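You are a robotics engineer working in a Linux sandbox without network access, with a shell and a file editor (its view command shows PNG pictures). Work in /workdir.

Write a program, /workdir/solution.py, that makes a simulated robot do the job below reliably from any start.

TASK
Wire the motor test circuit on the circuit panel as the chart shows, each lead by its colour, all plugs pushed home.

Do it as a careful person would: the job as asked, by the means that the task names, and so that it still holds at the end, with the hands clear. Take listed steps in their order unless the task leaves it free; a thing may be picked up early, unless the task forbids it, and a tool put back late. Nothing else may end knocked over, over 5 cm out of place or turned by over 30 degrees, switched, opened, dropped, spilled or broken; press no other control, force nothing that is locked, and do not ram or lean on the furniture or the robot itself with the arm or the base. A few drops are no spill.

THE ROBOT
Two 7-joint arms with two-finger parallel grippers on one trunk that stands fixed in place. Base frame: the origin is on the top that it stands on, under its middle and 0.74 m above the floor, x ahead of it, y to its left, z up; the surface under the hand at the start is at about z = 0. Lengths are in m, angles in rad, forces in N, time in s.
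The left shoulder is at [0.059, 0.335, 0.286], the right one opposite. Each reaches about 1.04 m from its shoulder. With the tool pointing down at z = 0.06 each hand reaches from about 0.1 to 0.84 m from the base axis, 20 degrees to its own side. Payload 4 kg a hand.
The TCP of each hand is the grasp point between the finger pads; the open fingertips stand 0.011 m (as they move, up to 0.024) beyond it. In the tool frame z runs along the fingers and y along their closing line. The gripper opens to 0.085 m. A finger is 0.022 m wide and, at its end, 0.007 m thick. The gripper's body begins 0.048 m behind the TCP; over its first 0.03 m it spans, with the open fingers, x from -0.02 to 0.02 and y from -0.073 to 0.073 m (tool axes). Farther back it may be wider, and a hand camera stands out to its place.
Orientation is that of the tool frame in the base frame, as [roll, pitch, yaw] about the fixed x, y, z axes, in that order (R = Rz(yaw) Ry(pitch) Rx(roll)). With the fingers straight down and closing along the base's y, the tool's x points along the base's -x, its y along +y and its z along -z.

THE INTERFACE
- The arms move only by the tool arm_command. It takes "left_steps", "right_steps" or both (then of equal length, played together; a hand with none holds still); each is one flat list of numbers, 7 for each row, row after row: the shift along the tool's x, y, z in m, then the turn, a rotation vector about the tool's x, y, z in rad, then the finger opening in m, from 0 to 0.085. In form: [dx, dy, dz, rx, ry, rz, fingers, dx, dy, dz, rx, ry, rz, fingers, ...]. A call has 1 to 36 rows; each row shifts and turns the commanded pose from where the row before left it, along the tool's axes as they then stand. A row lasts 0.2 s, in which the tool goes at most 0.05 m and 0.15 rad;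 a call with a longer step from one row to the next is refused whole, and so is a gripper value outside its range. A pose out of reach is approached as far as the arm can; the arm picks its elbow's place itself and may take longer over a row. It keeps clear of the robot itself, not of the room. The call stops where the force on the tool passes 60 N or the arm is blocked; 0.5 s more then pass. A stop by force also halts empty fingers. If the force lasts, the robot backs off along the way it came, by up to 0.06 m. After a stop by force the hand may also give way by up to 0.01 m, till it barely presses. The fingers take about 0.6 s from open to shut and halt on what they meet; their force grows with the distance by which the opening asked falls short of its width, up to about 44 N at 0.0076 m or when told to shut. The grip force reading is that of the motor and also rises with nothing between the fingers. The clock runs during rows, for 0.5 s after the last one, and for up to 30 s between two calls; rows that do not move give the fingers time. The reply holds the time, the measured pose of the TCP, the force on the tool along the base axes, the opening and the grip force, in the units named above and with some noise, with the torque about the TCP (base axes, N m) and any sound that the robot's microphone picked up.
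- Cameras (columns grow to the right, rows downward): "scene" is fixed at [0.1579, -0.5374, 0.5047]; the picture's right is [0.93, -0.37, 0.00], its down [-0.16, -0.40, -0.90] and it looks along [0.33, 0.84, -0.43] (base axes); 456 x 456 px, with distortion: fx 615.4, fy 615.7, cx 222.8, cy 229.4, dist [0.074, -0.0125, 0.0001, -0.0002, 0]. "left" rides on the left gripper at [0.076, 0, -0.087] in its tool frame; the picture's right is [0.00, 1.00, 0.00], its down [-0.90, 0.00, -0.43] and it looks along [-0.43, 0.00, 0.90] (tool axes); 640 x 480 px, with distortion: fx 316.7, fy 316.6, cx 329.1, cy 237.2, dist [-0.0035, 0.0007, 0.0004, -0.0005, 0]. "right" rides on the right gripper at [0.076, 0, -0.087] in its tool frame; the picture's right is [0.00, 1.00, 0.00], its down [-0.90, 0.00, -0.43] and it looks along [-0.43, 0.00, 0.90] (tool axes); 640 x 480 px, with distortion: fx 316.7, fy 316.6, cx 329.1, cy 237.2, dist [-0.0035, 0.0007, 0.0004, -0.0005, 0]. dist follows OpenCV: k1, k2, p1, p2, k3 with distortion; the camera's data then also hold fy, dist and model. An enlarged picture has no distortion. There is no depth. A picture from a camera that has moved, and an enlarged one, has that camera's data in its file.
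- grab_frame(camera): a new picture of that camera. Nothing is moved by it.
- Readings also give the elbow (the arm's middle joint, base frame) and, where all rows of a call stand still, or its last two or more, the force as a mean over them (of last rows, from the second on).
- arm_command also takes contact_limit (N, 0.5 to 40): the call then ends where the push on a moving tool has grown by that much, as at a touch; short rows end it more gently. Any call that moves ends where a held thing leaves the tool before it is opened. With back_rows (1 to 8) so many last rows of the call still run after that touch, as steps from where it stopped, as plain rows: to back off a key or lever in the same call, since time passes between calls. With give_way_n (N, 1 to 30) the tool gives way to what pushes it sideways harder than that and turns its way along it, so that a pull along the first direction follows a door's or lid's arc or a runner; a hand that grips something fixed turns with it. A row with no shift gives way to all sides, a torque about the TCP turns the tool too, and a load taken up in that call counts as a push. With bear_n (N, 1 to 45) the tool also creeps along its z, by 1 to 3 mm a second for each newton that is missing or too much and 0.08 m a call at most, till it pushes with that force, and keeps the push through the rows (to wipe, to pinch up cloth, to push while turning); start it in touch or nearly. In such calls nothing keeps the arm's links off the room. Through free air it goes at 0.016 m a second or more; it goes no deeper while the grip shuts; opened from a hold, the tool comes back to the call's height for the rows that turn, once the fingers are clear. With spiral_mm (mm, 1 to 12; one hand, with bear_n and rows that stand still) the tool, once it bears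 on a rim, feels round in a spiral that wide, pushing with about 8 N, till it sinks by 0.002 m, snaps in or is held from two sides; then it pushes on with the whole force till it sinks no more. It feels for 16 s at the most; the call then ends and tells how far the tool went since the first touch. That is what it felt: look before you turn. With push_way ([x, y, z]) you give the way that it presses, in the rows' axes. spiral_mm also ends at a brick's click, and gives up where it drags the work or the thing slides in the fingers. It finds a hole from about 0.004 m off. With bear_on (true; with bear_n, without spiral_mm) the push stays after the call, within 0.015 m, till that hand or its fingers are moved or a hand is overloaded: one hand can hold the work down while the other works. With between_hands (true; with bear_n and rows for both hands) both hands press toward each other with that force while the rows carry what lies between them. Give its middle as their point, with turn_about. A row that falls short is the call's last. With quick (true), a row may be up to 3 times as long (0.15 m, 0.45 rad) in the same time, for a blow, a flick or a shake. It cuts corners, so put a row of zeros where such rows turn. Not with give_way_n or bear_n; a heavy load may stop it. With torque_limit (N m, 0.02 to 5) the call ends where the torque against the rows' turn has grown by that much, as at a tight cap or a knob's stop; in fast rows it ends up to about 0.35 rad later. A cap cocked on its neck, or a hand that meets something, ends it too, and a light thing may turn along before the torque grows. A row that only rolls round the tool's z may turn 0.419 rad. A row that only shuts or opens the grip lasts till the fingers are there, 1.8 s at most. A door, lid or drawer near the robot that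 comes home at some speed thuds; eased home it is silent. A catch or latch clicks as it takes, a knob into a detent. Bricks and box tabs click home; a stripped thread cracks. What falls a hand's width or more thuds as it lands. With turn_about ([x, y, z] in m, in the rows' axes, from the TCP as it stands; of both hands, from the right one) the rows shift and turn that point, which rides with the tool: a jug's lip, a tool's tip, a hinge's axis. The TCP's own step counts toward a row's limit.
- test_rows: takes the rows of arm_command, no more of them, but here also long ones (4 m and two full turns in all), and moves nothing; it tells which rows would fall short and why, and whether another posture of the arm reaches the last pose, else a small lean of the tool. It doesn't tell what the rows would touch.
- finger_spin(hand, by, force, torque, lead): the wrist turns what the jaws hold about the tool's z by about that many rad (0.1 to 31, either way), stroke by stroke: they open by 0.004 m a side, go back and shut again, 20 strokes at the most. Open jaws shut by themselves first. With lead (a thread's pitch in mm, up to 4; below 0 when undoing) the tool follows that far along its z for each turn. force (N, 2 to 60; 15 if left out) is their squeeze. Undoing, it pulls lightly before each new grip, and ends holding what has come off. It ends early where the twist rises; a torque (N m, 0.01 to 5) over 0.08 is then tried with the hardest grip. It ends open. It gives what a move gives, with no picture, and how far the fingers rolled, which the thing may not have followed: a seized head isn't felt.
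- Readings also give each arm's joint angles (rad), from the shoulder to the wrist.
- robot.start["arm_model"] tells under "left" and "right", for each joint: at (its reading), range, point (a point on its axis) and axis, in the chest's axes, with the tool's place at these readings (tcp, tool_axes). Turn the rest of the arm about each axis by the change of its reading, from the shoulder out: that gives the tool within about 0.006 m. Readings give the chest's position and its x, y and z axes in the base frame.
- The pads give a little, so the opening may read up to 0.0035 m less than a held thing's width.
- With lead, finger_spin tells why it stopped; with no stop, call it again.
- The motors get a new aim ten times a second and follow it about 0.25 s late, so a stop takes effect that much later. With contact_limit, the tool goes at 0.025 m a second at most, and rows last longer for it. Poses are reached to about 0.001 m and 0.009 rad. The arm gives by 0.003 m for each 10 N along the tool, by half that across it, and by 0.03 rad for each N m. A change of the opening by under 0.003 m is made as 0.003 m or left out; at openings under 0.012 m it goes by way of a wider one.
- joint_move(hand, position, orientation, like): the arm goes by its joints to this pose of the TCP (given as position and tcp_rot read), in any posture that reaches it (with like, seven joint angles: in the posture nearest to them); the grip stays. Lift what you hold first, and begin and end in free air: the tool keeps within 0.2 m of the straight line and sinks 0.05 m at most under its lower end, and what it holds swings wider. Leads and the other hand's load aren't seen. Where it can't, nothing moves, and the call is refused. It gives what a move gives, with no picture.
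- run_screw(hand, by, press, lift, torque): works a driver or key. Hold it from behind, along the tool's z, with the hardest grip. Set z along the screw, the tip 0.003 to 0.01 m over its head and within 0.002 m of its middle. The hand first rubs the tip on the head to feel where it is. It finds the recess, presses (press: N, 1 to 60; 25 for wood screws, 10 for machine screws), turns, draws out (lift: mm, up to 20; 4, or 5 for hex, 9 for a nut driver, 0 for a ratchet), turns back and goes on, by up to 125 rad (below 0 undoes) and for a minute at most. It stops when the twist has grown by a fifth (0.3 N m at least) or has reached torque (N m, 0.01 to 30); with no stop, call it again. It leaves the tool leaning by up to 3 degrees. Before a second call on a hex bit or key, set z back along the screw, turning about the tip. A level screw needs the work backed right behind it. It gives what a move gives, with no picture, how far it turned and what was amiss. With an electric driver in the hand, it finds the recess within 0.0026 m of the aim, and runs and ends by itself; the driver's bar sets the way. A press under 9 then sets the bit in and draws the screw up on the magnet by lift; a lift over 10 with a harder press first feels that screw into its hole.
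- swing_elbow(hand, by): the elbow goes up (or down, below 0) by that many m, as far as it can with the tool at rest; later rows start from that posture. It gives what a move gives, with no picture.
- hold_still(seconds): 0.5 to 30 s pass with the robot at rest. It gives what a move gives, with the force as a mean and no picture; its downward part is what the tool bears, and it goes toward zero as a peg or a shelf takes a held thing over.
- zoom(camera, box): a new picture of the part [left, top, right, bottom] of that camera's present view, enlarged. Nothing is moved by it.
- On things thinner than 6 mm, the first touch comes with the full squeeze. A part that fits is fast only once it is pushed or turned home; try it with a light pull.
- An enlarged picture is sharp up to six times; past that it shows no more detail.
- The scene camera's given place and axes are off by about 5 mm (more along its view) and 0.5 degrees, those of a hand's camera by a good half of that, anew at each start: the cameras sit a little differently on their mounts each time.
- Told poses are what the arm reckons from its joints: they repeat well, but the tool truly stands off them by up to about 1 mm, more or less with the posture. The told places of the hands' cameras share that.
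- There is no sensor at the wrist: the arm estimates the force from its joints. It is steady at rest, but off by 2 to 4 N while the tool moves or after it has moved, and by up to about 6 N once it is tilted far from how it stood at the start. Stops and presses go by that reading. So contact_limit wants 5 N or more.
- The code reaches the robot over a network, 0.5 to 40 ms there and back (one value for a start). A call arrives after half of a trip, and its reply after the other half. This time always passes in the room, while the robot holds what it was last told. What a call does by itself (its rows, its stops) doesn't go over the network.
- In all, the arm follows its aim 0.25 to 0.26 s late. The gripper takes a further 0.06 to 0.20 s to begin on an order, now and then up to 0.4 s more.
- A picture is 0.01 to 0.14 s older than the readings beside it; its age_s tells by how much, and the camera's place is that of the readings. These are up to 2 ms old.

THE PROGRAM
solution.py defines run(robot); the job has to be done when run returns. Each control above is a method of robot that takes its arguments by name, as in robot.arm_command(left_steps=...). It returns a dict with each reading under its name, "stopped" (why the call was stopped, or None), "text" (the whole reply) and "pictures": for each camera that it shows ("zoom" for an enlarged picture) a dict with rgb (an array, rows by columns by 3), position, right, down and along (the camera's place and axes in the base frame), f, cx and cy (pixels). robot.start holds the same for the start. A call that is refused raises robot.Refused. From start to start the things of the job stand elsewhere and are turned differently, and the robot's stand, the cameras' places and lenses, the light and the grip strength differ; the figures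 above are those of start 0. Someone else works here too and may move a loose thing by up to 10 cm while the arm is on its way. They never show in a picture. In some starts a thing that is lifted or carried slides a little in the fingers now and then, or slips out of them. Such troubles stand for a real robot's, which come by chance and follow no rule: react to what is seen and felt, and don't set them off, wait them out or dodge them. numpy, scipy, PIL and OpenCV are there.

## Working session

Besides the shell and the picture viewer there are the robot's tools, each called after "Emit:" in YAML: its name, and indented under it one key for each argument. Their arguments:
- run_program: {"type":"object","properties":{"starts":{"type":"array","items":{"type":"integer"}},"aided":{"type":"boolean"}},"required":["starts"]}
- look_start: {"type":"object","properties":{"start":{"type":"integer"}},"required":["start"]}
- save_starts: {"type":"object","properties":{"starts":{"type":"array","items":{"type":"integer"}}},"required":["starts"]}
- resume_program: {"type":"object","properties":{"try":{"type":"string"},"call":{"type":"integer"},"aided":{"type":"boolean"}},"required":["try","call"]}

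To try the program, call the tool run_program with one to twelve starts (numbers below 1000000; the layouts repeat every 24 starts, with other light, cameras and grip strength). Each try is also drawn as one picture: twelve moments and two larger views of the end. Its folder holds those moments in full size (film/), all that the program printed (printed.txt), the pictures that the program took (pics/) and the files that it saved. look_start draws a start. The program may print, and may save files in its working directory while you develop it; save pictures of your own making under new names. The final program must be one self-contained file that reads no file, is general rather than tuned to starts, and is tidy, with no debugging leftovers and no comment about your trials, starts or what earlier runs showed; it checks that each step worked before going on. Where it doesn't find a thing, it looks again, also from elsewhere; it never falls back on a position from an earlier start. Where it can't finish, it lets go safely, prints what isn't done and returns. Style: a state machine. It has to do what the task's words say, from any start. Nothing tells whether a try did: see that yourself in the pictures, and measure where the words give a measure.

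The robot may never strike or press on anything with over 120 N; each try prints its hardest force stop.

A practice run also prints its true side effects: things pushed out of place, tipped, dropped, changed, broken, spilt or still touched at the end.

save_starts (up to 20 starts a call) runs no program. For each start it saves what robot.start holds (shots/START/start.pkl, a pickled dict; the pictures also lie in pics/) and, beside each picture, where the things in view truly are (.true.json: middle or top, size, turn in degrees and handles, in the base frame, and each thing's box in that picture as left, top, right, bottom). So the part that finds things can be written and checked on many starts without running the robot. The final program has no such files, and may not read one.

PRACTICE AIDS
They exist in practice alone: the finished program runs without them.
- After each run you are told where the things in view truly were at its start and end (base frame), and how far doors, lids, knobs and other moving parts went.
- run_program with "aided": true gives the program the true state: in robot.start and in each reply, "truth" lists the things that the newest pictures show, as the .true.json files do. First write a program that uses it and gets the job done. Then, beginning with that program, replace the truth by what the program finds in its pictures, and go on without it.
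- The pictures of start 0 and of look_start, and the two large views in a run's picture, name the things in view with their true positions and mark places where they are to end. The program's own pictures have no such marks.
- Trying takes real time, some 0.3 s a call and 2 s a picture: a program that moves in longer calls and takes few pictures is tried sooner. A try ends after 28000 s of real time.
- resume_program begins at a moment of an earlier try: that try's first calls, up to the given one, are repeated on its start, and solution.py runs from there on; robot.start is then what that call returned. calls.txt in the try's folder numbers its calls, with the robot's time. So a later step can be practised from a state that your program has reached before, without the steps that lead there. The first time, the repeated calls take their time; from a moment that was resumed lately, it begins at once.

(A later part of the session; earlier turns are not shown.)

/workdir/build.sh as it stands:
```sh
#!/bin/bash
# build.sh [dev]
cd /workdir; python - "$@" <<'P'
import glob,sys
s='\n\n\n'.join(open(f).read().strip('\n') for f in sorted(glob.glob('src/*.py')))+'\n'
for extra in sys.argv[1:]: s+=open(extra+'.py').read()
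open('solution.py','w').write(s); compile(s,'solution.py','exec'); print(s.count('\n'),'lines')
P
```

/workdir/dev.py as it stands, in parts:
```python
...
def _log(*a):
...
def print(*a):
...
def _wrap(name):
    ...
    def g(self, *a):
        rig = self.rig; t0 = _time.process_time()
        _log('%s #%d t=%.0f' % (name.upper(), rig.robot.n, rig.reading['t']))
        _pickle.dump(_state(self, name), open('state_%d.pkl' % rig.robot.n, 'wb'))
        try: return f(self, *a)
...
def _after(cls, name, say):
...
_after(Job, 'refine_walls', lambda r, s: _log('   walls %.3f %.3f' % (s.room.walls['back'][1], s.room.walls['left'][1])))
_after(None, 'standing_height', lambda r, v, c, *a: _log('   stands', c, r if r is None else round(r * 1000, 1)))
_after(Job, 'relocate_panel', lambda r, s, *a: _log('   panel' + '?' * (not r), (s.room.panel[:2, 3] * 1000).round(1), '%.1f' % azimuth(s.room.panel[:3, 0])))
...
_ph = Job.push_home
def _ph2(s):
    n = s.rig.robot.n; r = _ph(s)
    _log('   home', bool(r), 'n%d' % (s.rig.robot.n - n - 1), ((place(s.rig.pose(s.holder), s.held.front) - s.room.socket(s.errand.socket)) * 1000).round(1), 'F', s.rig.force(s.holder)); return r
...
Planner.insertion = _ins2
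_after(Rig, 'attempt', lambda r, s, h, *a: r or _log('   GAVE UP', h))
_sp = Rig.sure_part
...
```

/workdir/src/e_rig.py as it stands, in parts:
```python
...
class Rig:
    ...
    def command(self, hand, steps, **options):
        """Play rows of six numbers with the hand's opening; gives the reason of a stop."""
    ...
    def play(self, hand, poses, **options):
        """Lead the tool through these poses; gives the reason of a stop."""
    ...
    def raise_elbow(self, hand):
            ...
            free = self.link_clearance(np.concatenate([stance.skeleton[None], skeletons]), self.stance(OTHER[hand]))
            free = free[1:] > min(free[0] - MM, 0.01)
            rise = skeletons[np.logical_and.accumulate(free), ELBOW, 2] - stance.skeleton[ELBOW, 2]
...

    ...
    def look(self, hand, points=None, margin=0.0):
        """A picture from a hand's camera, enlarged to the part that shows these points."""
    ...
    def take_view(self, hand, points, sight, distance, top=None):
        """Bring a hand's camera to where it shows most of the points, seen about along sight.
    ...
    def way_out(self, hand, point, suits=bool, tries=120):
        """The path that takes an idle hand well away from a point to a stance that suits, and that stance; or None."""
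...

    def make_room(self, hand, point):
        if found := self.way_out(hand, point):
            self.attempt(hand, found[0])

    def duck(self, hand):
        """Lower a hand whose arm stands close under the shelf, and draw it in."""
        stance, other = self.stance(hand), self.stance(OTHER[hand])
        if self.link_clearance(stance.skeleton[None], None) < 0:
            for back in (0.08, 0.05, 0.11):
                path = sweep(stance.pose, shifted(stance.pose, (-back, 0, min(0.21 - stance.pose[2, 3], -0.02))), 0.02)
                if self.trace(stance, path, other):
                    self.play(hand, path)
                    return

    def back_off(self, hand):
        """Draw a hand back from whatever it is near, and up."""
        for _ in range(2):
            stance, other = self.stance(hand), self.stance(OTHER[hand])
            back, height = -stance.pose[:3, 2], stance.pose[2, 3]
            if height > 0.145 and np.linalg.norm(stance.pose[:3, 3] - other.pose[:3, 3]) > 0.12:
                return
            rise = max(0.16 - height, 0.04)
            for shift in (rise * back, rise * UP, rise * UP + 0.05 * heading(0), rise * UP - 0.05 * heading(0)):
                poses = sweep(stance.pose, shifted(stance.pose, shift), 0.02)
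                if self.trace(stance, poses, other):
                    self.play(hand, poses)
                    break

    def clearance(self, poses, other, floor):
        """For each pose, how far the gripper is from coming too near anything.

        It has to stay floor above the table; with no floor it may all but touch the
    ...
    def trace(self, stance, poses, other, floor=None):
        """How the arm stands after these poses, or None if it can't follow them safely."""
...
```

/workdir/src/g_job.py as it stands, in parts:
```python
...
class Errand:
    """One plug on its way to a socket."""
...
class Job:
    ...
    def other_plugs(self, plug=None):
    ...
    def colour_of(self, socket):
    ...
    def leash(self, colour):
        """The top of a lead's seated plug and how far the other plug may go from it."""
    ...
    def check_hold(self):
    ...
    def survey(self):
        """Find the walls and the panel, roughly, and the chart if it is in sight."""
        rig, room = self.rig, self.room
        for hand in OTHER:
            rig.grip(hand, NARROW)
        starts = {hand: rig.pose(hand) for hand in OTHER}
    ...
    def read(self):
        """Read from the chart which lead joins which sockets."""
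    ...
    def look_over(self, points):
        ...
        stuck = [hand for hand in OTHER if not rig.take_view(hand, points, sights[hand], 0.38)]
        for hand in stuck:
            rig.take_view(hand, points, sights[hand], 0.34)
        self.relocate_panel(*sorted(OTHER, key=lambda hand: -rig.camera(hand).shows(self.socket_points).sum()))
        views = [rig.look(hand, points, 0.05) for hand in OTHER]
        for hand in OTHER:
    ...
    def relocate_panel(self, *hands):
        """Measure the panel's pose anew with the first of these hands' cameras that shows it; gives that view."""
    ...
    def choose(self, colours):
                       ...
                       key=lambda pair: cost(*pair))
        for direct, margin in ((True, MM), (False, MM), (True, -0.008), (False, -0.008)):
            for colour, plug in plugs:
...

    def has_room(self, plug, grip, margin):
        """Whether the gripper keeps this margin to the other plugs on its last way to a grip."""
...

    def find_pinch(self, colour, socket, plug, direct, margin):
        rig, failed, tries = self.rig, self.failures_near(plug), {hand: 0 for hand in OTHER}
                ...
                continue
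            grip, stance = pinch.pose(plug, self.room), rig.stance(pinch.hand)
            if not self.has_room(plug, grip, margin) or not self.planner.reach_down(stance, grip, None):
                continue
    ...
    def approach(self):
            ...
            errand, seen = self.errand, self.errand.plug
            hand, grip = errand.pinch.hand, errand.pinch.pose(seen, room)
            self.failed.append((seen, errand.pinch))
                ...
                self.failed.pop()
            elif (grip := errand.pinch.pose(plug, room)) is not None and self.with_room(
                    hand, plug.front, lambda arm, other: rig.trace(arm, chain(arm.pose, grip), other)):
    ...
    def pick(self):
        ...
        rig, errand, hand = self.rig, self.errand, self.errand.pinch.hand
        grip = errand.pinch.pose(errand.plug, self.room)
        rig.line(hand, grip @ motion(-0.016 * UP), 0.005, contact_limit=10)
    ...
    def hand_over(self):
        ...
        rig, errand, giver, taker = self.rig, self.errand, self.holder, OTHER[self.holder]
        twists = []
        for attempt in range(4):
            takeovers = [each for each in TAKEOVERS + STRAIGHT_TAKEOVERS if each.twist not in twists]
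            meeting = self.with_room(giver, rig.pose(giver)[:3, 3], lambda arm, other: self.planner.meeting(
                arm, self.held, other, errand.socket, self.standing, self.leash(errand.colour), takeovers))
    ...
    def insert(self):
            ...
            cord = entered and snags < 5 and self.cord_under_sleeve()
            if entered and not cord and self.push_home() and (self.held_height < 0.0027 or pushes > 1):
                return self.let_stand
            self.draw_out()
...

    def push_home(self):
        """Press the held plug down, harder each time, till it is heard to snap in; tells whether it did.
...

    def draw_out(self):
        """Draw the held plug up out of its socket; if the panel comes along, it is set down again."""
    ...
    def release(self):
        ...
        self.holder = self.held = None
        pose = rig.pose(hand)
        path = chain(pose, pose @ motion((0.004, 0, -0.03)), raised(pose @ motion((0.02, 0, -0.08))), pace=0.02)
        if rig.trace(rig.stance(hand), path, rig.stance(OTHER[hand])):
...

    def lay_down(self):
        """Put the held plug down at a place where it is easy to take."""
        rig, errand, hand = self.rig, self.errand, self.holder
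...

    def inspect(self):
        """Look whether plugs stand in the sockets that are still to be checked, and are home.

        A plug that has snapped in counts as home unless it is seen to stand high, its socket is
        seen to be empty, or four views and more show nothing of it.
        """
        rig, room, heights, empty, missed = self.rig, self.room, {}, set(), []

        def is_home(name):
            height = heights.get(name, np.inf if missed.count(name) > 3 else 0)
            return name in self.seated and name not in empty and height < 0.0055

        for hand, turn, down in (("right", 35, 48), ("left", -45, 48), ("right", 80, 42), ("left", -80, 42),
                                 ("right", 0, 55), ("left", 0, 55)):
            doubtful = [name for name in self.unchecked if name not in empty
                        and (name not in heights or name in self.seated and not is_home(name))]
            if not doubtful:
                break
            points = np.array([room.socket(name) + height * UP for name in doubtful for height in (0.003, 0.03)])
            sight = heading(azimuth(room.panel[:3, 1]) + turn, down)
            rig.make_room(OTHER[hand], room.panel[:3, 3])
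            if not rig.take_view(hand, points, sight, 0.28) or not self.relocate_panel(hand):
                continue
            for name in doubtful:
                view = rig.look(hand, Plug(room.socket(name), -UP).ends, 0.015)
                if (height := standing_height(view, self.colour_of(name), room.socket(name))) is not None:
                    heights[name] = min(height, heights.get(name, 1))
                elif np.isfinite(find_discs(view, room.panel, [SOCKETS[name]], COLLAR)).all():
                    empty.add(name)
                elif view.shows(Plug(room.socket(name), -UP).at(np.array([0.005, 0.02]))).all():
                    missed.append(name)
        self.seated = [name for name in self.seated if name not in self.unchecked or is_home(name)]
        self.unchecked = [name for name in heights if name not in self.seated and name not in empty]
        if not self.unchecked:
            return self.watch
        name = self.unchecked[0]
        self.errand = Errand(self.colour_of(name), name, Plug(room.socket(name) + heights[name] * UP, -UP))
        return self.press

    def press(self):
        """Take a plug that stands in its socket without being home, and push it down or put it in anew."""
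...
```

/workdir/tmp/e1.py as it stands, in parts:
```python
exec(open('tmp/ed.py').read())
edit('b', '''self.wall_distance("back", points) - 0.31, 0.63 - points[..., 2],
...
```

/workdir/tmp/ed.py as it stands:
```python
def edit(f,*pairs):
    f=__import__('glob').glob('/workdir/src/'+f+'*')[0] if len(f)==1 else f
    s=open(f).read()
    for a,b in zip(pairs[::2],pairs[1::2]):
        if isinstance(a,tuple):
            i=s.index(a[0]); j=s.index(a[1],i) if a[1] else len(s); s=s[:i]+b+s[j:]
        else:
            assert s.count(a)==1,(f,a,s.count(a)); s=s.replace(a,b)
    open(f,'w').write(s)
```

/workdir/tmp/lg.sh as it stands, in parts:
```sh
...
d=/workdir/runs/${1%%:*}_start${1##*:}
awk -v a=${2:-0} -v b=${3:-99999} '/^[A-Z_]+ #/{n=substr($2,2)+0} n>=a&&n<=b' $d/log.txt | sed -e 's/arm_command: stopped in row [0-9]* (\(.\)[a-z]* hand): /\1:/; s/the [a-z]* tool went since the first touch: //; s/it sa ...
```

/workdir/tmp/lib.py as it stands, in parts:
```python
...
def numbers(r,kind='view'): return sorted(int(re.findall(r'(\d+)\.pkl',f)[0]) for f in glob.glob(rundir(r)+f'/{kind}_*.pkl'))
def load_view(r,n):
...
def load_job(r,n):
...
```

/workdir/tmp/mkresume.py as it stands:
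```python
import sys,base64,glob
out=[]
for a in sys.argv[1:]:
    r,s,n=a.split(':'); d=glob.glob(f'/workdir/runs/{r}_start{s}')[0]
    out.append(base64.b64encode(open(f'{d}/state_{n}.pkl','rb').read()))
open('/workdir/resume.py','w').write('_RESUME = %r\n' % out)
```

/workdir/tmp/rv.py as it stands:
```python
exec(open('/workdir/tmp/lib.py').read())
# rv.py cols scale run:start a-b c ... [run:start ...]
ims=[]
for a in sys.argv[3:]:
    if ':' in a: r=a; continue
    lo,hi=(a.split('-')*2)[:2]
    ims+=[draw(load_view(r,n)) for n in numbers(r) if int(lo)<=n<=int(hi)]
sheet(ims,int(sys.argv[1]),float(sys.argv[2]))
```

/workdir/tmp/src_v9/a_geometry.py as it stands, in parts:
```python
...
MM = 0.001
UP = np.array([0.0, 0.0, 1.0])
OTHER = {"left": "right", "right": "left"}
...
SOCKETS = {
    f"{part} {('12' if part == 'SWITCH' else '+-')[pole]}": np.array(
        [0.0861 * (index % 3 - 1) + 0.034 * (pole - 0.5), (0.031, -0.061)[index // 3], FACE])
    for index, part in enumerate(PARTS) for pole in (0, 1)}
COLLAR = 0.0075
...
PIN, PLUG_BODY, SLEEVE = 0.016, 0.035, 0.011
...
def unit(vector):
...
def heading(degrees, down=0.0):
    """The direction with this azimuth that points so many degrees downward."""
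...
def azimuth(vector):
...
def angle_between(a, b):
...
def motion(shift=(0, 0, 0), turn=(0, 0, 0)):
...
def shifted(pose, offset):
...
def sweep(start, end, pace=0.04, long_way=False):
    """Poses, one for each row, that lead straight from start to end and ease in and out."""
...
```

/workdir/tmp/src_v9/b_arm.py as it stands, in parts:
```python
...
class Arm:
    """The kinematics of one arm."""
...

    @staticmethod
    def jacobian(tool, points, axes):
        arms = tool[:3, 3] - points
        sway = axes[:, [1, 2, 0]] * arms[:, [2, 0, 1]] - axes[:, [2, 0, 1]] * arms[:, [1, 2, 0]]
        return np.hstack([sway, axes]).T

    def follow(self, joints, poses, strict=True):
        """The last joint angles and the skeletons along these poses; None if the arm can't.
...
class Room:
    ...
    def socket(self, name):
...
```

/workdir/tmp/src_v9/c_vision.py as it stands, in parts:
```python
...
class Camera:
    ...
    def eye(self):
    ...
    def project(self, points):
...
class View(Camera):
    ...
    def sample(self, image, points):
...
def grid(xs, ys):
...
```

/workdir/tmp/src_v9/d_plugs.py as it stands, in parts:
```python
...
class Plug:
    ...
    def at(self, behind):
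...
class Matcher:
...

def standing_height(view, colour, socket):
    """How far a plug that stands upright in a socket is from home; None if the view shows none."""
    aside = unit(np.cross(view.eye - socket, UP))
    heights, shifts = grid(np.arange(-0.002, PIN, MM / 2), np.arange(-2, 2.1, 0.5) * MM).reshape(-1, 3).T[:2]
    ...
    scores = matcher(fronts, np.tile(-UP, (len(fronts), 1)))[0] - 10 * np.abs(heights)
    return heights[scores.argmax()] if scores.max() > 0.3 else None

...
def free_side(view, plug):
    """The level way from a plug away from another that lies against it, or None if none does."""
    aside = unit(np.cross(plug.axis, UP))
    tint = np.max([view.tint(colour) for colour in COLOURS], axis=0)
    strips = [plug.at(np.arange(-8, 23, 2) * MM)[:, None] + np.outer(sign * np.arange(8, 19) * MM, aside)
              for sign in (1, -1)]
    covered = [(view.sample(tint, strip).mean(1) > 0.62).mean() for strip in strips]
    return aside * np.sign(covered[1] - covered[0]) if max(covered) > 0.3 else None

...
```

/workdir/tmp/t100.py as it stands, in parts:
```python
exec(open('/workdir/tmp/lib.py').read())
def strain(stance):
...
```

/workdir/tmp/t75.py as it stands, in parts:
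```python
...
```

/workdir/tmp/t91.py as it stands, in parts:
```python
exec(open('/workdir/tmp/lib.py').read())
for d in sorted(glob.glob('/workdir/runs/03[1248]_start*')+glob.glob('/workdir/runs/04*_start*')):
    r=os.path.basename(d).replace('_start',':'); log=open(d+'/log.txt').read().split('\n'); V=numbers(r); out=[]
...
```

```bash
cd /workdir; export OMP_NUM_THREADS=1 OPENBLAS_NUM_THREADS=1; python - <<'P'
exec(open('tmp/ed.py').read())
edit('b','''    @staticmethod
    def skeleton(tool, points):''','''    @staticmethod
    def strain(joints):
        """How far these joint angles are from a posture that leaves the arm free to go anywhere."""
        return np.abs(joints - (0, 0.2, 0, 2, 0, 1.1, 0)) @ np.array([0, 2, 1, 0.3, 0.4, 0.6, 0])

    @staticmethod
    def skeleton(tool, points):''')
edit('e','''    def make_room(self, hand, point):
        if found := self.way_out(hand, point):
            self.attempt(hand, found[0])
''','''    def make_room(self, hand, point):
        """Take an idle hand away from a point."""
        if found := self.way_out(hand, point) or self.wriggle(hand) and self.way_out(hand, point):
            self.attempt(hand, found[0])

    def wriggle(self, hand):
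        """Bring an arm out of a corner to an easy posture, by small shifts and turns; tells whether it did."""
        other, order, seen = self.stance(OTHER[hand]), itertools.count(1), set()
        queue = [(0, 0, [], self.stance(hand))]
        while queue and len(seen) < 2500:
            _, _, path, start = heapq.heappop(queue)
            if Arm.strain(start.joints) < 1:
                return bool(path) and self.attempt(hand, path)
            for way in np.vstack([np.eye(3), -np.eye(3)]):
                turn = motion(turn=0.3 * way @ start.pose[:3, :3])
                for target in (shifted(start.pose, 0.05 * way), start.pose @ turn):
                    key = tuple(np.round(target[:3, [0, 2, 3]] / (0.5, 0.25, 0.04)).ravel())
                    steps = sweep(start.pose, target, 0.03)
                    if key not in seen and (end := self.trace(start, steps, other, 0.1)):
                        seen.add(key)
                        cost = Arm.strain(end.joints) + 0.01 * len(path + steps)
                        heapq.heappush(queue, (cost, next(order), path + steps, end))
        return False

    def rise(self, hand):
        """Lift a hand straight up out of the reach of cords, if there is room."""
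        stance = self.stance(hand)
        path = sweep(stance.pose, shifted(stance.pose, (0.23 - stance.pose[2, 3]) * UP), 0.025)
        if stance.pose[2, 3] < 0.22 and self.trace(stance, path, self.stance(OTHER[hand])):
            self.play(hand, path)
''','free = free[1:] > min(free[0] - MM, 0.01)','free = free[1:] > min(free[0] - MM, 0.022)')
edit('g','''        for hand in stuck:
            rig.take_view(hand, points, sights[hand], 0.34)
''','''        for hand in stuck:
            if not rig.take_view(hand, points, sights[hand], 0.34) and rig.wriggle(hand):
                rig.take_view(hand, points, sights[hand], 0.38)
''',('''        pose = rig.pose(hand)
        path = sweep(pose, shifted(pose, max(0.23''','\n    def lay_down'),'''        rig.rise(hand)
''','''        twists = []
        for attempt in range(4):''','''        twists = []
        if self.leash(errand.colour):
            rig.rise(taker)
        for attempt in range(4):''',
('    def push_home(self):','    def draw_out'),'''    def push_home(self, forces=(16, 21, 26, 32)):
        """Press the held plug down, harder each time, till it is heard to snap in; tells whether it did.

        The hand gives way sideways, so that the pin does not jam. The snap comes a little
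        before the plug is right down, so one more push may follow.
        """
        rig, still, way = self.rig, [np.zeros(6)] * 8, self.held.axis.tolist()
        rig.heard.discard("snap")
        for force in forces:
            rig.command(self.holder, still, bear_n=force, push_way=way, give_way_n=2)
            self.check_hold()
            if "snap" in rig.heard or not -0.005 < self.held_height < PIN - 0.0018:
                break
        rig.command(self.holder, still, bear_n=2, push_way=way)
        if "snap" in rig.heard and self.held_height > 0.7 * MM:
            rig.command(self.holder, still + still[:4], bear_n=max(force, 22), push_way=way, give_way_n=2)
            rig.command(self.holder, still, bear_n=2, push_way=way)
        return "snap" in rig.heard

''','''            if entered and not cord and self.push_home() and (self.held_height < 0.0027 or pushes > 1):
''','''            forces = (16, 21, 26, 32) if pushes else (16, 21, 26)
            if entered and not cord and self.push_home(forces) and (self.held_height < 0.0027 or pushes > 1):
''',
('    def has_room(self','    def find_pinch'),'''    def grip_on(self, plug, pinch, margin=-1.0):
        """The tool's pose for a pinch, stepped aside from a plug that lies close by.

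        None unless the gripper keeps this margin to the other plugs on its last way there.
        """
        if (grip := pinch.pose(plug, self.room)) is None:
            return None
        best, others = None, self.other_plugs(plug)
        for aside in (0, 2, -2, 4, -4):
            pose = grip @ motion((0, aside * MM, 0))
            if (free := plug_clearance([pose, pose @ motion(-0.012 * UP)], others)) > margin:
                best, margin = pose, free + MM / 2
            if free >= MM:
                break
        return best

''','''            grip, stance = pinch.pose(plug, self.room), rig.stance(pinch.hand)
            if not self.has_room(plug, grip, margin) or not''','''            grip, stance = self.grip_on(plug, pinch, margin), rig.stance(pinch.hand)
            if grip is None or not''',
'for direct, margin in ((True, MM), (False, MM), (True, -0.008), (False, -0.008)):','for margin, direct in itertools.product((0, -0.003, -0.008), (True, False)):',
'hand, grip = errand.pinch.hand, errand.pinch.pose(seen, room)','hand, grip = errand.pinch.hand, self.grip_on(seen, errand.pinch)',
'elif (grip := errand.pinch.pose(plug, room)) is not None','elif (grip := self.grip_on(plug, errand.pinch)) is not None',
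'''        rig, room = self.rig, self.room
        for _ in range(3):
            errand, seen''','''        rig = self.rig
        for _ in range(3):
            errand, seen''',
'grip = errand.pinch.pose(errand.plug, self.room)','grip = self.grip_on(errand.plug, errand.pinch)')
edit('d',('    strips = [plug.at(np.arange(-8, 23','    return aside * np.sign'),'''    line = plug.at(np.arange(-8, 23, 2) * MM)[:, None]
    covered = [max((view.sample(tint, line + np.outer(sign * np.arange(near, near + 11) * MM, aside)).mean(1)
                    > 0.62).mean() for near in (8, 13)) for sign in (1, -1)]
''','another that lies against it, or None','another that lies close beside it, or None')
edit('dev.py','''def _ph2(s):
    n = s.rig.robot.n; r = _ph(s)''','''def _ph2(s, *a):
    n = s.rig.robot.n; r = _ph(s, *a)''',"_after(Rig, 'attempt'","_after(Rig, 'wriggle', lambda r, s, h: _log('   wriggle', h, r))\n_after(Rig, 'attempt'")
P
awk 'length>120' src/*.py; cat > tmp/t101.py <<'P'
exec(open('/workdir/tmp/lib.py').read())
for r,n in (('040:172',73),('040:172',94),('040:172',431),('038:148',178)):
    j=load_job(r,n); rig=j.rig; rig.attempt=lambda h,p: print(len(p),p[-1][:3,3]) or True; t=time.time(); print(r,n,rig.wriggle('right'),time.time()-t)
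r='040:179'
for n in (425,444,464):
    S=numbers(r,'state'); k=S[S.index(n)+1]; j=load_job(r,k); e=j.errand; g0=e.pinch.pose(e.plug,j.room); g=j.grip_on(e.plug,e.pinch)
    print(k,(g-g0)[:3,3]*1000,plug_clearance([g0],j.other_plugs(e.plug)),plug_clearance([g],j.other_plugs(e.plug)))
    k2=S[S.index(n)+2]; v=load_view(r,[x for x in numbers(r) if x>k2][0]); print(free_side(v,e.plug))
P
python tmp/t101.py
```

```text
86 [ 0.21  -0.27   0.247]
040:172 73 True 0.689337968826294
75 [ 0.21  -0.27   0.247]
040:172 94 True 2.5820114612579346
50 [ 0.212 -0.413  0.207]
040:172 431 True 0.272258996963501
39 [0.105 0.112 0.171]
038:148 178 True 0.8929626941680908
429 [ 0.162  1.993 -0.   ] -0.005716164665772831 -0.0037161646657728293
[ 0.081  0.997 -0.   ]
448 [-0.545 -3.963  0.   ] -0.006991036277664157 -0.0035000000214026484
[-0.136 -0.991  0.   ]
469 [ 0.309  3.988 -0.   ] -0.0060293084121495295 -0.0030375597643679596
[ 0.077  0.997 -0.   ]
```

```bash
cd /workdir; export OMP_NUM_THREADS=1 OPENBLAS_NUM_THREADS=1; sed -i 's|best, margin = pose, free + MM / 2|best, margin = pose, free + 0.1 * MM|' src/g_job.py; python tmp/mkresume.py 040:179:419; ./build.sh dev resume; grep -n "^WATCH #419" runs/040_start179/log.txt; sed -n 418,421p runs/040_start179/calls.txt
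```

```text
2732 lines
242:WATCH #419 t=866
418 864.6 s arm_command
419 865.6 s arm_command
420 868.0 s arm_command
421 870.1 s arm_command
```

Emit:
resume_program:
  try: "runs/040_start179"
  call: 419
  aided: true

```text
start 179: the program ran to its end; ended at 1059 s after 111 calls; force stops 0; side effects: none; picture: runs/043_start179/film.png
truly, at the start (base frame, m): red patch lead middle [0.345, 0.35, 0.002]; red plug middle [0.237, 0.331, 0.006], turned -71.0 degrees; red plug middle [0.247, 0.299, 0.006], turned -72.0 degrees; yellow patch lead middle [0.466, 0.297, 0.002]; yellow plug middle [0.358, 0.276, 0.006], turned -70.0 degrees; yellow plug middle [0.369, 0.244, 0.006], turned -70.0 degrees; blue patch lead middle [0.357, 0.207, 0.002]; blue plug middle [0.247, 0.195, 0.006], turned -75.0 degrees; blue plug middle [0.256, 0.162, 0.006], turned -75.0 degrees; green patch lead middle [0.438, 0.13, 0.002]; green plug middle [0.328, 0.141, 0.006], turned -87.0 degrees; green plug middle [0.33, 0.107, 0.006], turned -87.0 degrees; circuit panel middle [0.225, -0.079, 0.028], turned -103.0 degrees; wiring chart middle [0.542, -0.206, 0.133], turned -91.0 degrees
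truly, at the end (base frame, m): red patch lead middle [0.226, -0.021, 0.073]; red plug middle [0.247, -0.099, 0.05], turned 37.0 degrees; red plug middle [0.278, 0.016, 0.05], turned -21.0 degrees; yellow patch lead middle [0.212, -0.107, 0.064]; yellow plug middle [0.167, -0.043, 0.05], turned 82.0 degrees; yellow plug middle [0.256, -0.067, 0.051], turned -149.0 degrees; blue patch lead middle [0.118, -0.075, 0.044]; blue plug middle [0.148, -0.107, 0.047], turned 177.0 degrees; blue plug middle [0.158, -0.076, 0.05], turned 53.0 degrees; green patch lead middle [0.189, -0.1, 0.075]; green plug middle [0.269, -0.016, 0.05], turned -87.0 degrees; green plug middle [0.136, -0.159, 0.05], turned -157.0 degrees; circuit panel middle [0.222, -0.075, 0.028], turned -105.0 degrees; wiring chart middle [0.542, -0.206, 0.133], turned -91.0 degrees
done: all plugs are home
t=1059 calls=530
```

```bash
cd /workdir; export OMP_NUM_THREADS=1 OPENBLAS_NUM_THREADS=1; W=900 tmp/lg.sh 043:179; python tmp/t75.py 043:179 470 530 blue | cut -c1-170 | awk '{k=$0; sub(/^[0-9]* . /,"",k); if(k!=p) print; p=k}'
```

```text
WATCH#419 | green BATTERY - [0.317 0.138 0.006] az 177 el 0 m 0.56 ('left', 1, 0, 0, -10, 0.007) True | cpu 7
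APPROACH#425 | [0.317 0.138 0.006] az 175 el 0 m 0.54 err [ 0.4 -0.4 -0.5]
HAND_OVER#434 | meet (0, 20) | held a90 d0 m 0.71 err [-0. -1.2 0.1]
INSERT#445 | held a23 d4 m 0.68 err [ 0.5 -0.2 1.2] | p12.5 | sleeve None #456 | snap | home True n3 [ 1.4 -0.2 -5. ]
WATCH#463 | green MOTOR - [0.329 0.1 0.008] az 36 el -25 m 0.52 ('left', 1, 10, 0, 0, 0.007) True
APPROACH#470 | [0.329 0.099 0.008] az 36 el -26 m 0.52 err [-0.6 -0.9 0.2]
HAND_OVER#476 | meet (0, 20) | held a80 d0 m 0.68 err [-0.9 -0.9 0.3]
INSERT#486 | wind 120 | held a23 d3 m 0.68 err [-0.1 -0.3 1.1] | p16.4 | p12.6 | sleeve None #499 | snap | home True n4 [-0.2 -0.2 -1.8]
LET_STAND#504 | #506 arm_command: ['heard: pop']
WATCH#507 | green MOTOR - [0.329 0.099 0.008] az 36 el -26 m 0.52 ('left', 1, 10, 0, 0, 0.007) True
INSPECT#507 | stands red 2.0 | stands green 1.5 | stands yellow 4.5 | stands blue 3.5 | stands blue None | stands green 3.0 | stands yellow 2.0 | stands red 1.5 | stands blue None | stands blue 0.5
WATCH#528 | green MOTOR - [0.329 0.099 0.008] az 36 el -26 m 0.52 ('left', 1, 10, 0, 0, 0.007) True |>> done: all plugs are home

470 r [('blue plu', [0.151, -0.133, 0.05]), ('blue plu', [0.162, -0.082, 0.05]), ('circuit ', [0.225, -0.079, 0.028])]
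510 r [('blue plu', [0.148, -0.107, 0.047]), ('blue plu', [0.158, -0.076, 0.05]), ('circuit ', [0.222, -0.075, 0.028])]
```

```bash
cd /workdir; export OMP_NUM_THREADS=1 OPENBLAS_NUM_THREADS=1; ls runs/043_start179/pics | wc -l; ls runs/043_start179/view_*.pkl | wc -l; ls runs/043_start179/pics | head -3; ls runs/043_start179/pics | tail -3; python tmp/rv.py 3 0.62 043:179 487-499 515 523-528; sed -n '/^INSPECT/,$p' runs/043_start179/log.txt
```

```text
72
36
472_zoom.json
472_zoom.png
473_zoom.json
580_zoom.png
581_zoom.json
581_zoom.png
INSPECT #507 t=1020
   make room left
   panel [221.5 -75.4] -105.1
   stands red 2.0
   stands green 1.5
   stands yellow 4.5
   stands blue 3.5
   stands blue None
   stands green 3.0
   stands yellow 2.0
   stands red 1.5
   make room right
   panel [221.7 -74.8] -105.1
   stands blue None
   make room left
   panel [221.5 -75.6] -105.0
   stands blue 0.5
WATCH #528 t=1057
   green MOTOR - [0.329 0.099 0.008] az 36 el -26 m 0.52 ('left', 1, 10, 0, 0, 0.007) True {'g': 1}
>> done: all plugs are home
```

View /workdir/tmp/a.png

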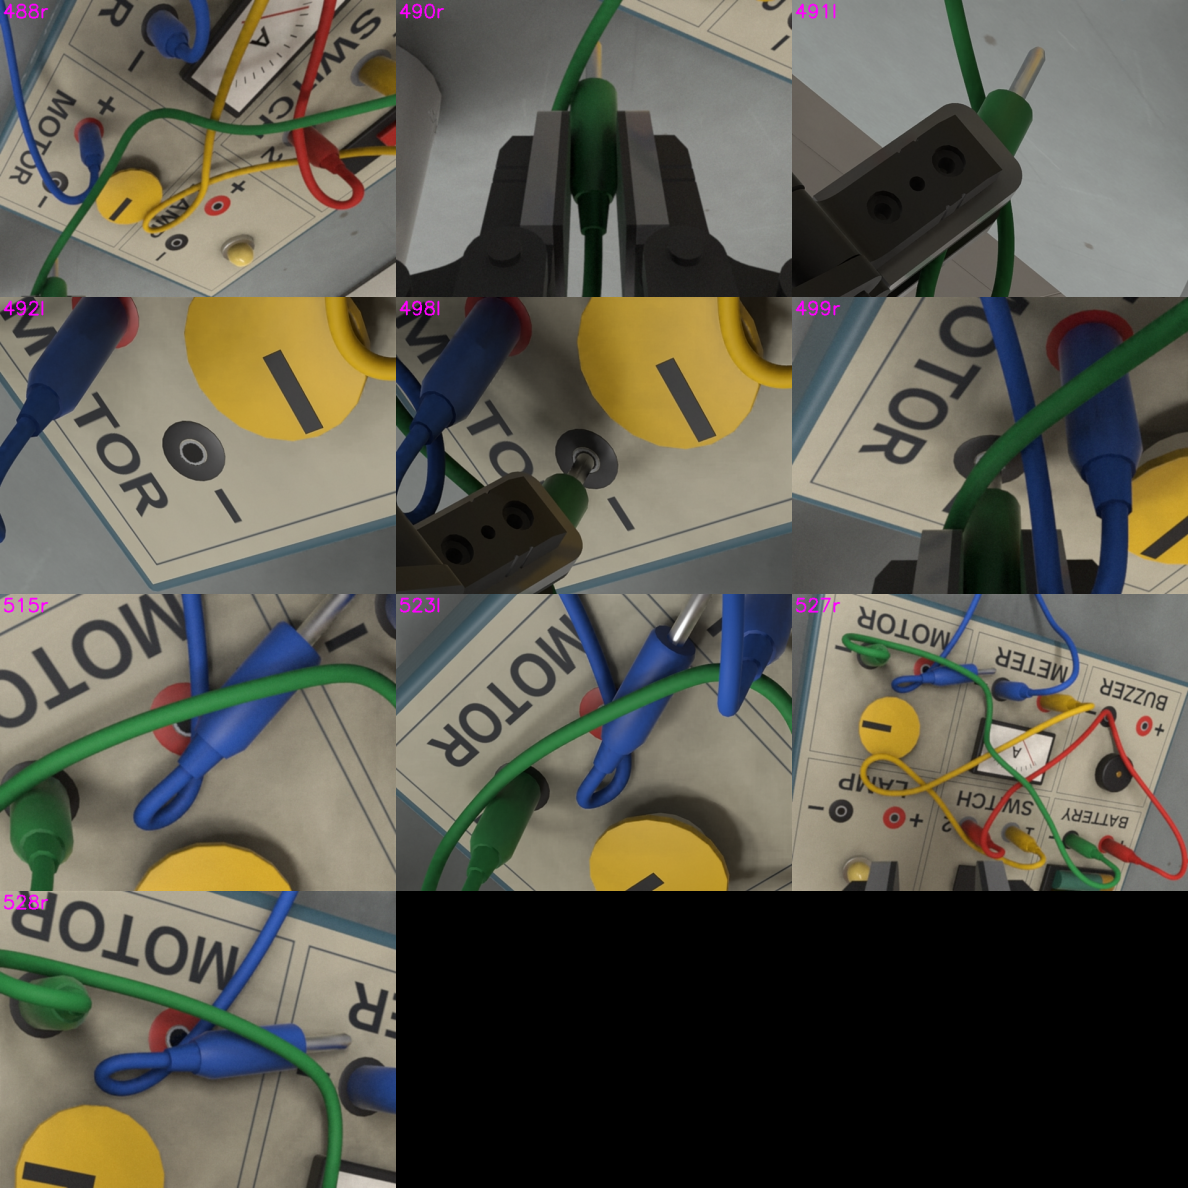

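```bash
cd /workdir; export OMP_NUM_THREADS=1 OPENBLAS_NUM_THREADS=1; grep -n "class Matcher" -A62 src/d_plugs.py | cut -d- -f2-; cat > tmp/t102.py <<'P'
exec(open('/workdir/tmp/lib.py').read())
rows=[]
for d in sorted(glob.glob('/workdir/runs/03[1248]_start*')+glob.glob('/workdir/runs/04[03]_start*')):
    r=os.path.basename(d).replace('_start',':'); log=open(d+'/log.txt').read().split('\n'); V=numbers(r)
    heads=[(l.split()[0],int(l.split()[1][1:])) for l in log if re.match(r'[A-Z_]+ #',l)]
    for (a,n),(b,m) in zip(heads,heads[1:]):
        if a!='INSPECT': continue
        try: j=load_job(r,m)
        except Exception as e: continue
        for k in V:
            if not n<k<=m: continue
            v=load_view(r,k)
            if v.focus<700: continue
            names=[s for e in j.wiring.values() for s in e]
            off=[np.linalg.norm(v.project(j.room.socket(s)+0.01*UP)-(320,240)) for s in names]
            if min(off)>110: continue
            s=names[int(np.argmin(off))]; c=j.colour_of(s); so=j.room.socket(s)
            true=any(t['name']==c+' plug' and np.linalg.norm(np.array(t['centre'])-so-0.01*UP)<0.004 for t in v.truth or [])
            rows.append((r,k,s,c,so,true))
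pickle.dump(rows,open('/workdir/tmp/insp.pkl','wb')); print(len(rows),sum(x[-1] for x in rows))
P
python tmp/t102.py
```

```text
55:class Matcher:
    """Tells how well plugs near a given one match each view, at a sharpness in metres.

    The first view is trusted; the others may be out of line with it by a slack. Where another
    lead crosses a plug, that tells neither for nor against it.
    """

    def __init__(self, views, colour, near, sharpness, whole=False):
        self.parts = []
        for view in views:
            size = view.pixel_size(near.middle).item()
            reach = max(sharpness, 1.3 * size)
            inner, _, clear = outline(view.eye, near.front[None], near.axis[None], reach)
            if whole:
                weights = np.full(clear.shape[1], view.shows(near.at(np.array([-0.005, 0.03]))).all())
            else:
                weights = (clear & view.shows(inner))[0]
            if (weights * ON_SLEEVE).sum() > 5:
                skew = np.cross(view.eye - near.middle, views[0].eye - near.middle)
                tint = view.tint(colour, 0.55 * reach / size, close=size < 0.3 * MM)
                self.parts.append((view, tint, view.foreign(colour), reach, weights / weights.sum(),
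                                   skew / (np.linalg.norm(skew) + 1e-6)))

    def __call__(self, fronts, axes, slack=0.0):
        scores = []
        for view, tint, foreign, reach, weights, skew in self.parts:
            inner, outer, _ = outline(view.eye, fronts + slack * skew, axes, reach)
            inner, outer, covered = view.sample(tint, inner), view.sample(tint, outer), view.sample(foreign, inner)
            score = inner - outer - 0.7 * ON_SLEEVE * (1 - inner)
            scores.append((score + np.minimum(1.3 * covered, 1) * (0.1 - score)) @ weights)
        return np.array(scores)


def fit_plug(views, colour, plug, stages, bias=None, flat=False):
    """The plug near the given one that matches best; its match is that of the worst view.

    Each stage is a sharpness with a spread of place and of direction. A flat plug keeps its height.
    """
    slack = 0.0
    for sharpness, shift, turn in stages:
        matcher = Matcher(views, colour, plug, sharpness)
        if not matcher.parts:
            return Plug(plug.front, plug.axis, 0.0)
        ways = frame(plug.middle, plug.axis, UP)[:3, :3].T * [[not flat], [1], [1]]

        def unpack(x):
            axes = unit(plug.axis + x[:, 3:5] @ ways[:2])
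            return plug.middle + x[:, :3] @ ways + 0.011 * axes, axes, x[:, 5:]

        def score(x):
            fronts, axes, slacks = unpack(x)
            total = matcher(fronts, axes, slacks).mean(0) - 0.02 * (slacks[:, 0] / 0.0025) ** 4
            return total + (bias(fronts, axes) if bias else 0)

        best = climb(score, [0] * 5 + [slack], [shift] * 3 + [turn] * 2 + [0.7 * MM])
        fronts, axes, slacks = unpack(best[None])
        plug, slack = Plug(fronts[0], axes[0], matcher(fronts, axes, slacks).min()), best[5]
    return plug


def refit_plug(views, colour, expected, jaw_line, lenient):
    """A held plug that should be as expected but may have slid, or None if the views don't show it.

445 427
```

```bash
cd /workdir; export OMP_NUM_THREADS=1 OPENBLAS_NUM_THREADS=1; sed -n 1,54p src/d_plugs.py; cat > tmp/t103.py <<'P'
exec(open('/workdir/tmp/lib.py').read())
def sh(view, colour, socket):
    aside = unit(np.cross(view.eye - socket, UP))
    heights, shifts = grid(np.arange(-0.002, PIN, MM / 2), np.arange(-2, 2.1, 0.5) * MM).reshape(-1, 3).T[:2]
    matcher = Matcher([view], colour, Plug(socket + MM * UP, -UP), MM)
    if not matcher.parts: return -1,0
    fronts = socket + np.outer(heights, UP) + np.outer(shifts, aside)
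    scores = matcher(fronts, np.tile(-UP, (len(fronts), 1)))[0] - 10 * np.abs(heights)
    return scores.max(),heights[scores.argmax()]
out=[]
for r,k,s,c,so,true in pickle.load(open('/workdir/tmp/insp.pkl','rb')):
    v=load_view(r,k); sc,h=sh(v,c,so); el=90-angle_between(v.eye-so,UP); out.append((true,sc,h,el))
    if not true: print(r,k,s,'%.2f %.1f el %.0f'%(sc,h*1000,el))
o=np.array(out); t=o[o[:,0]==1]
print('true score pct',np.percentile(t[:,1],[2,5,10,20,30,50,80]).round(2),'el',np.percentile(t[:,3],[0,10,50,90,97,100]).round())
for lo,hi in ((0,45),(45,55),(55,65),(65,90)):
    m=(t[:,3]>=lo)&(t[:,3]<hi); print(lo,hi,m.sum(),np.percentile(t[m,1],[10,25,50]).round(2) if m.any() else '',(np.percentile(t[m,2],[10,50,90])*1000).round(1) if m.any() else '')
P
python tmp/t103.py
```

```text
# ---------------------------------------------------------------- finding plugs

@dataclass
class Plug:
    """The middle of a sleeve's front face, the way its pin points, and how well it matched."""
    front: np.ndarray
    axis: np.ndarray
    match: float = 1.0

    def at(self, behind):
        return self.front - np.multiply.outer(behind, self.axis)

    @property
    def middle(self):
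        return self.at(0.011)

    @property
    def ends(self):
        return self.at(np.array([-PIN, PLUG_BODY]))

    def offset(self, other):
        """How far the ends of two plugs are apart, at the most."""
        return np.linalg.norm(self.ends - other.ends, axis=1).max()

    def moved(self, pose):
        return Plug(place(pose, self.front), pose[:3, :3] @ self.axis, self.match)


# A plug's outline as (distance behind the front face, radius), and its front rim as cosines.
PROFILE = MM * np.array([(2, 5.5), (5, 5.5), (8, 5.5), (12, 5.5), (16, 5.5), (20, 5.5), (24, 5.0),
                         (26, 4.6), (29.5, 3.1), (32, 2.9), (35, 2.6), (39, 1.7)])
RIM = np.array([-0.75, -0.65, -0.55, 0.55, 0.65, 0.75])
ON_SLEEVE = np.r_[np.tile(PROFILE[:, 0] < 0.025, 2), np.ones(len(RIM))]


def outline(eye, fronts, axes, reach):
    """For many plugs, points by reach inside and outside their outline, and which of them count."""
    sight = unit(fronts - 0.011 * axes - eye)
    along = (axes * sight).sum(-1, keepdims=True)
    side, onward = unit(np.cross(axes, sight) + 1e-9), unit(axes - along * sight + 1e-9)
    bulge = np.cross(axes, side) * np.where(along < 0, -1, 1)
    fronts, axes, side, onward, bulge = (each[:, None] for each in (fronts, axes, side, onward, bulge))
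    behind, radius = np.tile(PROFILE, (2, 1)).T
    outward = side * np.repeat([1, -1], len(PROFILE))[:, None]
    flank = fronts - behind[:, None] * axes + radius[:, None] * outward
    rim = fronts + SLEEVE / 2 * (RIM[:, None] * side + np.sqrt(1 - RIM ** 2)[:, None] * bulge)
    flank_step = outward * np.minimum(reach, radius)[:, None]
    edge = np.concatenate([flank, rim], 1)
    step = np.concatenate([flank_step, np.broadcast_to(reach * onward, rim.shape)], 1)
    covered = np.sqrt((SLEEVE / 2) ** 2 - radius ** 2 + 1e-12) * np.abs(along)
    clear = (behind < 0.027) | ((behind - 0.023) * np.sqrt(1 - along ** 2) > covered)
    return edge - step, edge + step, np.concatenate([clear, np.ones(rim.shape[:2], bool)], 1)


038:155 156 BATTERY + 0.07 6.5 el 37
038:155 161 SWITCH 1 -0.44 0.0 el 43
038:155 162 BATTERY + 0.05 -1.5 el 54
038:155 167 BATTERY + 0.05 0.0 el 59
038:155 171 BATTERY + 0.03 -2.0 el 44
038:155 175 BATTERY + 0.05 15.5 el 66
038:155 181 BATTERY + 0.11 -2.0 el 57
038:155 547 BATTERY + 0.05 -0.5 el 38
038:155 558 BATTERY + -0.13 -2.0 el 54
038:155 562 BATTERY + 0.06 -0.5 el 47
038:155 567 BATTERY + -0.03 -2.0 el 45
038:155 572 BATTERY + -0.03 -0.5 el 56
038:155 578 BATTERY + 0.11 -2.0 el 57
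040:179 597 BATTERY - -0.43 0.0 el 49
040:179 598 MOTOR - -0.56 0.0 el 70
043:179 515 MOTOR + 0.09 0.0 el 73
043:179 523 MOTOR + -0.00 0.0 el 54
043:179 528 MOTOR + 0.36 0.5 el 72
true score pct [0.26 0.33 0.4  0.49 0.54 0.63 0.74] el [35. 38. 53. 65. 73. 84.]
0 45 141 [0.47 0.58 0.65] [-1.5  1.   2. ]
45 55 114 [0.48 0.57 0.65] [0.7 1.8 3. ]
55 65 135 [0.37 0.48 0.58] [-1.   1.5  4.8]
65 90 37 [0.21 0.33 0.52] [-1.4  1.5  9.1]
```

```bash
cd /workdir; export OMP_NUM_THREADS=1 OPENBLAS_NUM_THREADS=1; python - <<'P'
exec(open('tmp/ed.py').read())
edit('d',('def standing_height','    aside = unit(np.cross(view.eye'),'''def standing_height(view, colour, socket):
    """How far an upright plug in a socket is from home and how well it matches; NaN if the place is hidden."""
''','''    if not matcher.parts:
        return None
    fronts = socket +''','''    if not matcher.parts:
        return np.nan, np.nan
    fronts = socket +''','    return heights[scores.argmax()] if scores.max() > 0.3 else None','    return heights[scores.argmax()], scores.max()')
edit('g',('    def inspect(self):','    def press(self)'),'''    def inspect(self):
        """Look whether plugs stand in the sockets that are still to be checked, and are home.

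        Each place is looked at till two views show a plug there, one shows it empty, or three
        more show no plug than show one. A plug that has snapped in and stays hidden counts as home.
        """
        rig, room = self.rig, self.room
        heights, misses = {name: [] for name in self.unchecked}, dict.fromkeys(self.unchecked, 0)

        def is_gone(name, lead):
            return misses[name] >= len(heights[name]) + lead

        def is_home(name):
            return name in self.seated and not is_gone(name, 2) and min(heights[name], default=0) < 0.0055

        for hand, turn, down in (("right", 35, 45), ("left", -45, 45), ("right", 80, 42), ("left", -80, 42),
                                 ("right", 0, 50), ("left", 0, 50)):
            doubtful = [name for name in self.unchecked if not is_gone(name, 3)
                        and (len(heights[name]) < 2 or name in self.seated and not is_home(name))]
            if not doubtful:
                break
            points = np.array([room.socket(name) + height * UP for name in doubtful for height in (0.003, 0.03)])
            sight = heading(azimuth(room.panel[:3, 1]) + turn, down)
            rig.make_room(OTHER[hand], room.panel[:3, 3])
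            if not rig.take_view(hand, points, sight, 0.28) or not self.relocate_panel(hand):
                continue
            for name in doubtful:
                view = rig.look(hand, Plug(room.socket(name), -UP).ends, 0.015)
                height, match = standing_height(view, self.colour_of(name), room.socket(name))
                if match > 0.4:
                    heights[name].append(height)
                elif np.isfinite(find_discs(view, room.panel, [SOCKETS[name]], COLLAR)).all():
                    misses[name] += 3
                elif match < 0.2:
                    misses[name] += 1
        self.seated = [name for name in self.seated if name not in self.unchecked or is_home(name)]
        self.unchecked = [name for name in self.unchecked
                          if name not in self.seated and len(heights[name]) > misses[name]]
        if not self.unchecked:
            return self.watch
        name = self.unchecked[0]
        self.errand = Errand(self.colour_of(name), name, Plug(room.socket(name) + min(heights[name]) * UP, -UP))
        return self.press

''')
edit('dev.py',"r if r is None else round(r * 1000, 1))","'%.1f/%.2f' % (r[0] * 1000, r[1]))")
P
python tmp/mkresume.py 043:179:507; ./build.sh dev resume; sed -n 1,3p runs/043_start179/calls.txt; wc -l runs/043_start179/calls.txt;  sed -n 506,508p runs/043_start179/calls.txt
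```

```text
2737 lines
1 1.5 s arm_command
2 3.0 s arm_command
3 3.1 s zoom
530 runs/043_start179/calls.txt
506 1018.7 s arm_command
507 1020.2 s arm_command
508 1024.1 s arm_command
```

Emit:
resume_program:
  try: "runs/043_start179"
  call: 507
  aided: true

```text
start 179: the program ran to its end; ended at 1497 s after 258 calls; force stops 0; side effects: none; picture: runs/044_start179/film.png
truly, at the start (base frame, m): red patch lead middle [0.345, 0.35, 0.002]; red plug middle [0.237, 0.331, 0.006], turned -71.0 degrees; red plug middle [0.247, 0.299, 0.006], turned -72.0 degrees; yellow patch lead middle [0.466, 0.297, 0.002]; yellow plug middle [0.358, 0.276, 0.006], turned -70.0 degrees; yellow plug middle [0.369, 0.244, 0.006], turned -70.0 degrees; blue patch lead middle [0.357, 0.207, 0.002]; blue plug middle [0.247, 0.195, 0.006], turned -75.0 degrees; blue plug middle [0.256, 0.162, 0.006], turned -75.0 degrees; green patch lead middle [0.438, 0.13, 0.002]; green plug middle [0.328, 0.141, 0.006], turned -87.0 degrees; green plug middle [0.33, 0.107, 0.006], turned -87.0 degrees; circuit panel middle [0.225, -0.079, 0.028], turned -103.0 degrees; wiring chart middle [0.542, -0.206, 0.133], turned -91.0 degrees
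truly, at the end (base frame, m): red patch lead middle [0.227, -0.026, 0.071]; red plug middle [0.252, -0.103, 0.05], turned 39.0 degrees; red plug middle [0.278, 0.014, 0.05], turned -19.0 degrees; yellow patch lead middle [0.216, -0.112, 0.066]; yellow plug middle [0.17, -0.049, 0.05], turned 85.0 degrees; yellow plug middle [0.259, -0.069, 0.051], turned -147.0 degrees; blue patch lead middle [0.122, -0.077, 0.057]; blue plug middle [0.151, -0.133, 0.05], turned 65.0 degrees; blue plug middle [0.162, -0.082, 0.05], turned 56.0 degrees; green patch lead middle [0.203, -0.093, 0.073]; green plug middle [0.271, -0.019, 0.05], turned -74.0 degrees; green plug middle [0.143, -0.166, 0.05], turned -114.0 degrees; circuit panel middle [0.225, -0.079, 0.028], turned -103.0 degrees; wiring chart middle [0.542, -0.206, 0.133], turned -91.0 degrees
approach: the green plug is not where it was seen
approach: the green plug is not where it was seen
insert: the green plug did not go into BATTERY -
done: all plugs are home
t=1497 calls=765
```

```bash
cd /workdir; export OMP_NUM_THREADS=1 OPENBLAS_NUM_THREADS=1; W=600 tmp/lg.sh 044:179 | sed 's/unroll \([a-z]\)[a-z]* \[[^]]*\] \[[^]]*\]/U\1/g'; python tmp/t75.py 044:179 507 520 green | head -3
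```

```text
INSPECT#507 | stands red -1.5/0.64 | stands green 1.0/0.67 | stands yellow 4.0/0.56 | stands blue 2.0/0.60 | stands blue 2.0/0.23 | stands green 0.0/-0.51 | stands yellow 2.0/0.50 | stands red 1.5/0.73 | stands red 2.0/0.68 | stands green 1.5/0.76 | stands yellow 2.0/0.67 | stands blue 1.0/0.75 | stands blue 2.5/0.53 | stands yellow 1.5/0.69 | stands red 1.0/0.75 | stands blue -0.5/0.53
WATCH#538 | green MOTOR - [ 0.11 -0.069 0.006] az -6 el 0 m 0.24 ('right', 1, 0, 0, 0, 0.022) False
APPROACH#549 | again 3 None | [ 0.11 -0.069 0.006] az -6 el 0 m 0.24 err [-0.8 0.6 -1.5] |>> approach: the green plug is not where it was seen
WATCH#555 | green MOTOR - [ 0.108 -0.07 0.006] az -21 el 0 m 0.29 ('left', 1, 0, 0, 0, 0.022) False
APPROACH#565 | again 3 None | [ 0.108 -0.07 0.006] az -21 el 0 m 0.29 err [-1.8 2.2 -1.5] |>> approach: the green plug is not where it was seen
WATCH#570
UNPLUG#604 | #613 arm_command: ['heard: pop']
LAY_DOWN#616
WATCH#621 | green BATTERY - [0.362 0.192 0.006] az 76 el 0 m 0.56 ('left', 1, 10, 0, 0, 0.007) True
APPROACH#626 | [0.363 0.192 0.006] az 76 el 0 m 0.56 err [-0.6 -0.5 0.5]
HAND_OVER#633 | meet (-60, 20) | held a84 d3 m 0.69 err [-0.2 -0.5 0.4]
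INSERT#644 |>> insert: the green plug did not go into BATTERY -
RECOVER#645 | panel? [223.4 -79.4] -103.0
LAY_DOWN#648
WATCH#655 | green BATTERY - [0.359 0.282 0.006] az 66 el 0 m 0.56 ('left', 1, 0, 0, 0, 0.007) True
APPROACH#660 | [0.359 0.282 0.006] az 66 el 0 m 0.55 err [-0. -0.5 -0.5]
HAND_OVER#666 | meet (0, 20) | held a89 d1 m 0.71 err [-0.5 -0.8 0.4]
INSERT#676 | held a22 d2 m 0.58 err [-0.1 0.2 0.3] | p12.1 | sleeve None #686 | snap | home True n3 [ 0.8 0.7 -6.3]
WATCH#692 | panel? [225. -79.] -103.0 | green MOTOR - [0.406 0.138 0.006] az -13 el 0 m 0.56 ('left', 1, 10, 0, 0, 0.007) True
APPROACH#696 | [0.405 0.138 0.006] az -12 el 0 m 0.54 err [-1.4 -0.3 -2.5]
HAND_OVER#702 | meet (0, 20) | held a83 d3 m 0.55 err [ 0.1 -0.6 0.9]
INSERT#713 | wind 131 | held a31 d11 m 0.71 err [-1.1 -0. 1.2] | p12.2 | sleeve None #723 | snap | home True n4 [-2.2 -0.3 -2.2]
WATCH#732 | green MOTOR - [0.405 0.138 0.006] az -12 el 0 m 0.54 ('left', 1, 10, 0, 0, 0.007) True
INSPECT#732 | stands blue 1.0/0.76 | stands blue -1.0/0.40 | stands yellow 2.0/0.64 | stands yellow 1.5/0.56 | stands red -1.0/0.73 | stands red 1.0/0.68 | stands green 1.0/0.43 | stands green 1.0/0.72 | stands blue 1.0/0.62 | stands blue -1.0/0.54 | stands yellow 2.0/0.72 | stands yellow 2.5/0.69 | stands red 2.0/0.67 | stands red 1.0/0.82 | stands green 1.5/0.66 | stands green 1.0/0.54 | stands blue -0.5/0.48
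WATCH#763 | green MOTOR - [0.405 0.138 0.006] az -12 el 0 m 0.54 ('left', 1, 10, 0, 0, 0.007) True |>> done: all plugs are home

510 r [('green pl', [0.271, -0.019, 0.05]), ('green pl', [0.101, -0.069, 0.007]), ('circuit ', [0.225, -0.079, 0.028])]
511 r [('green pl', [0.271, -0.019, 0.05]), ('green pl', [0.101, -0.069, 0.007]), ('circuit ', [0.225, -0.079, 0.028])]
512 r [('green pl', [0.271, -0.019, 0.05]), ('green pl', [0.101, -0.069, 0.007]), ('circuit ', [0.225, -0.079, 0.028])]
```

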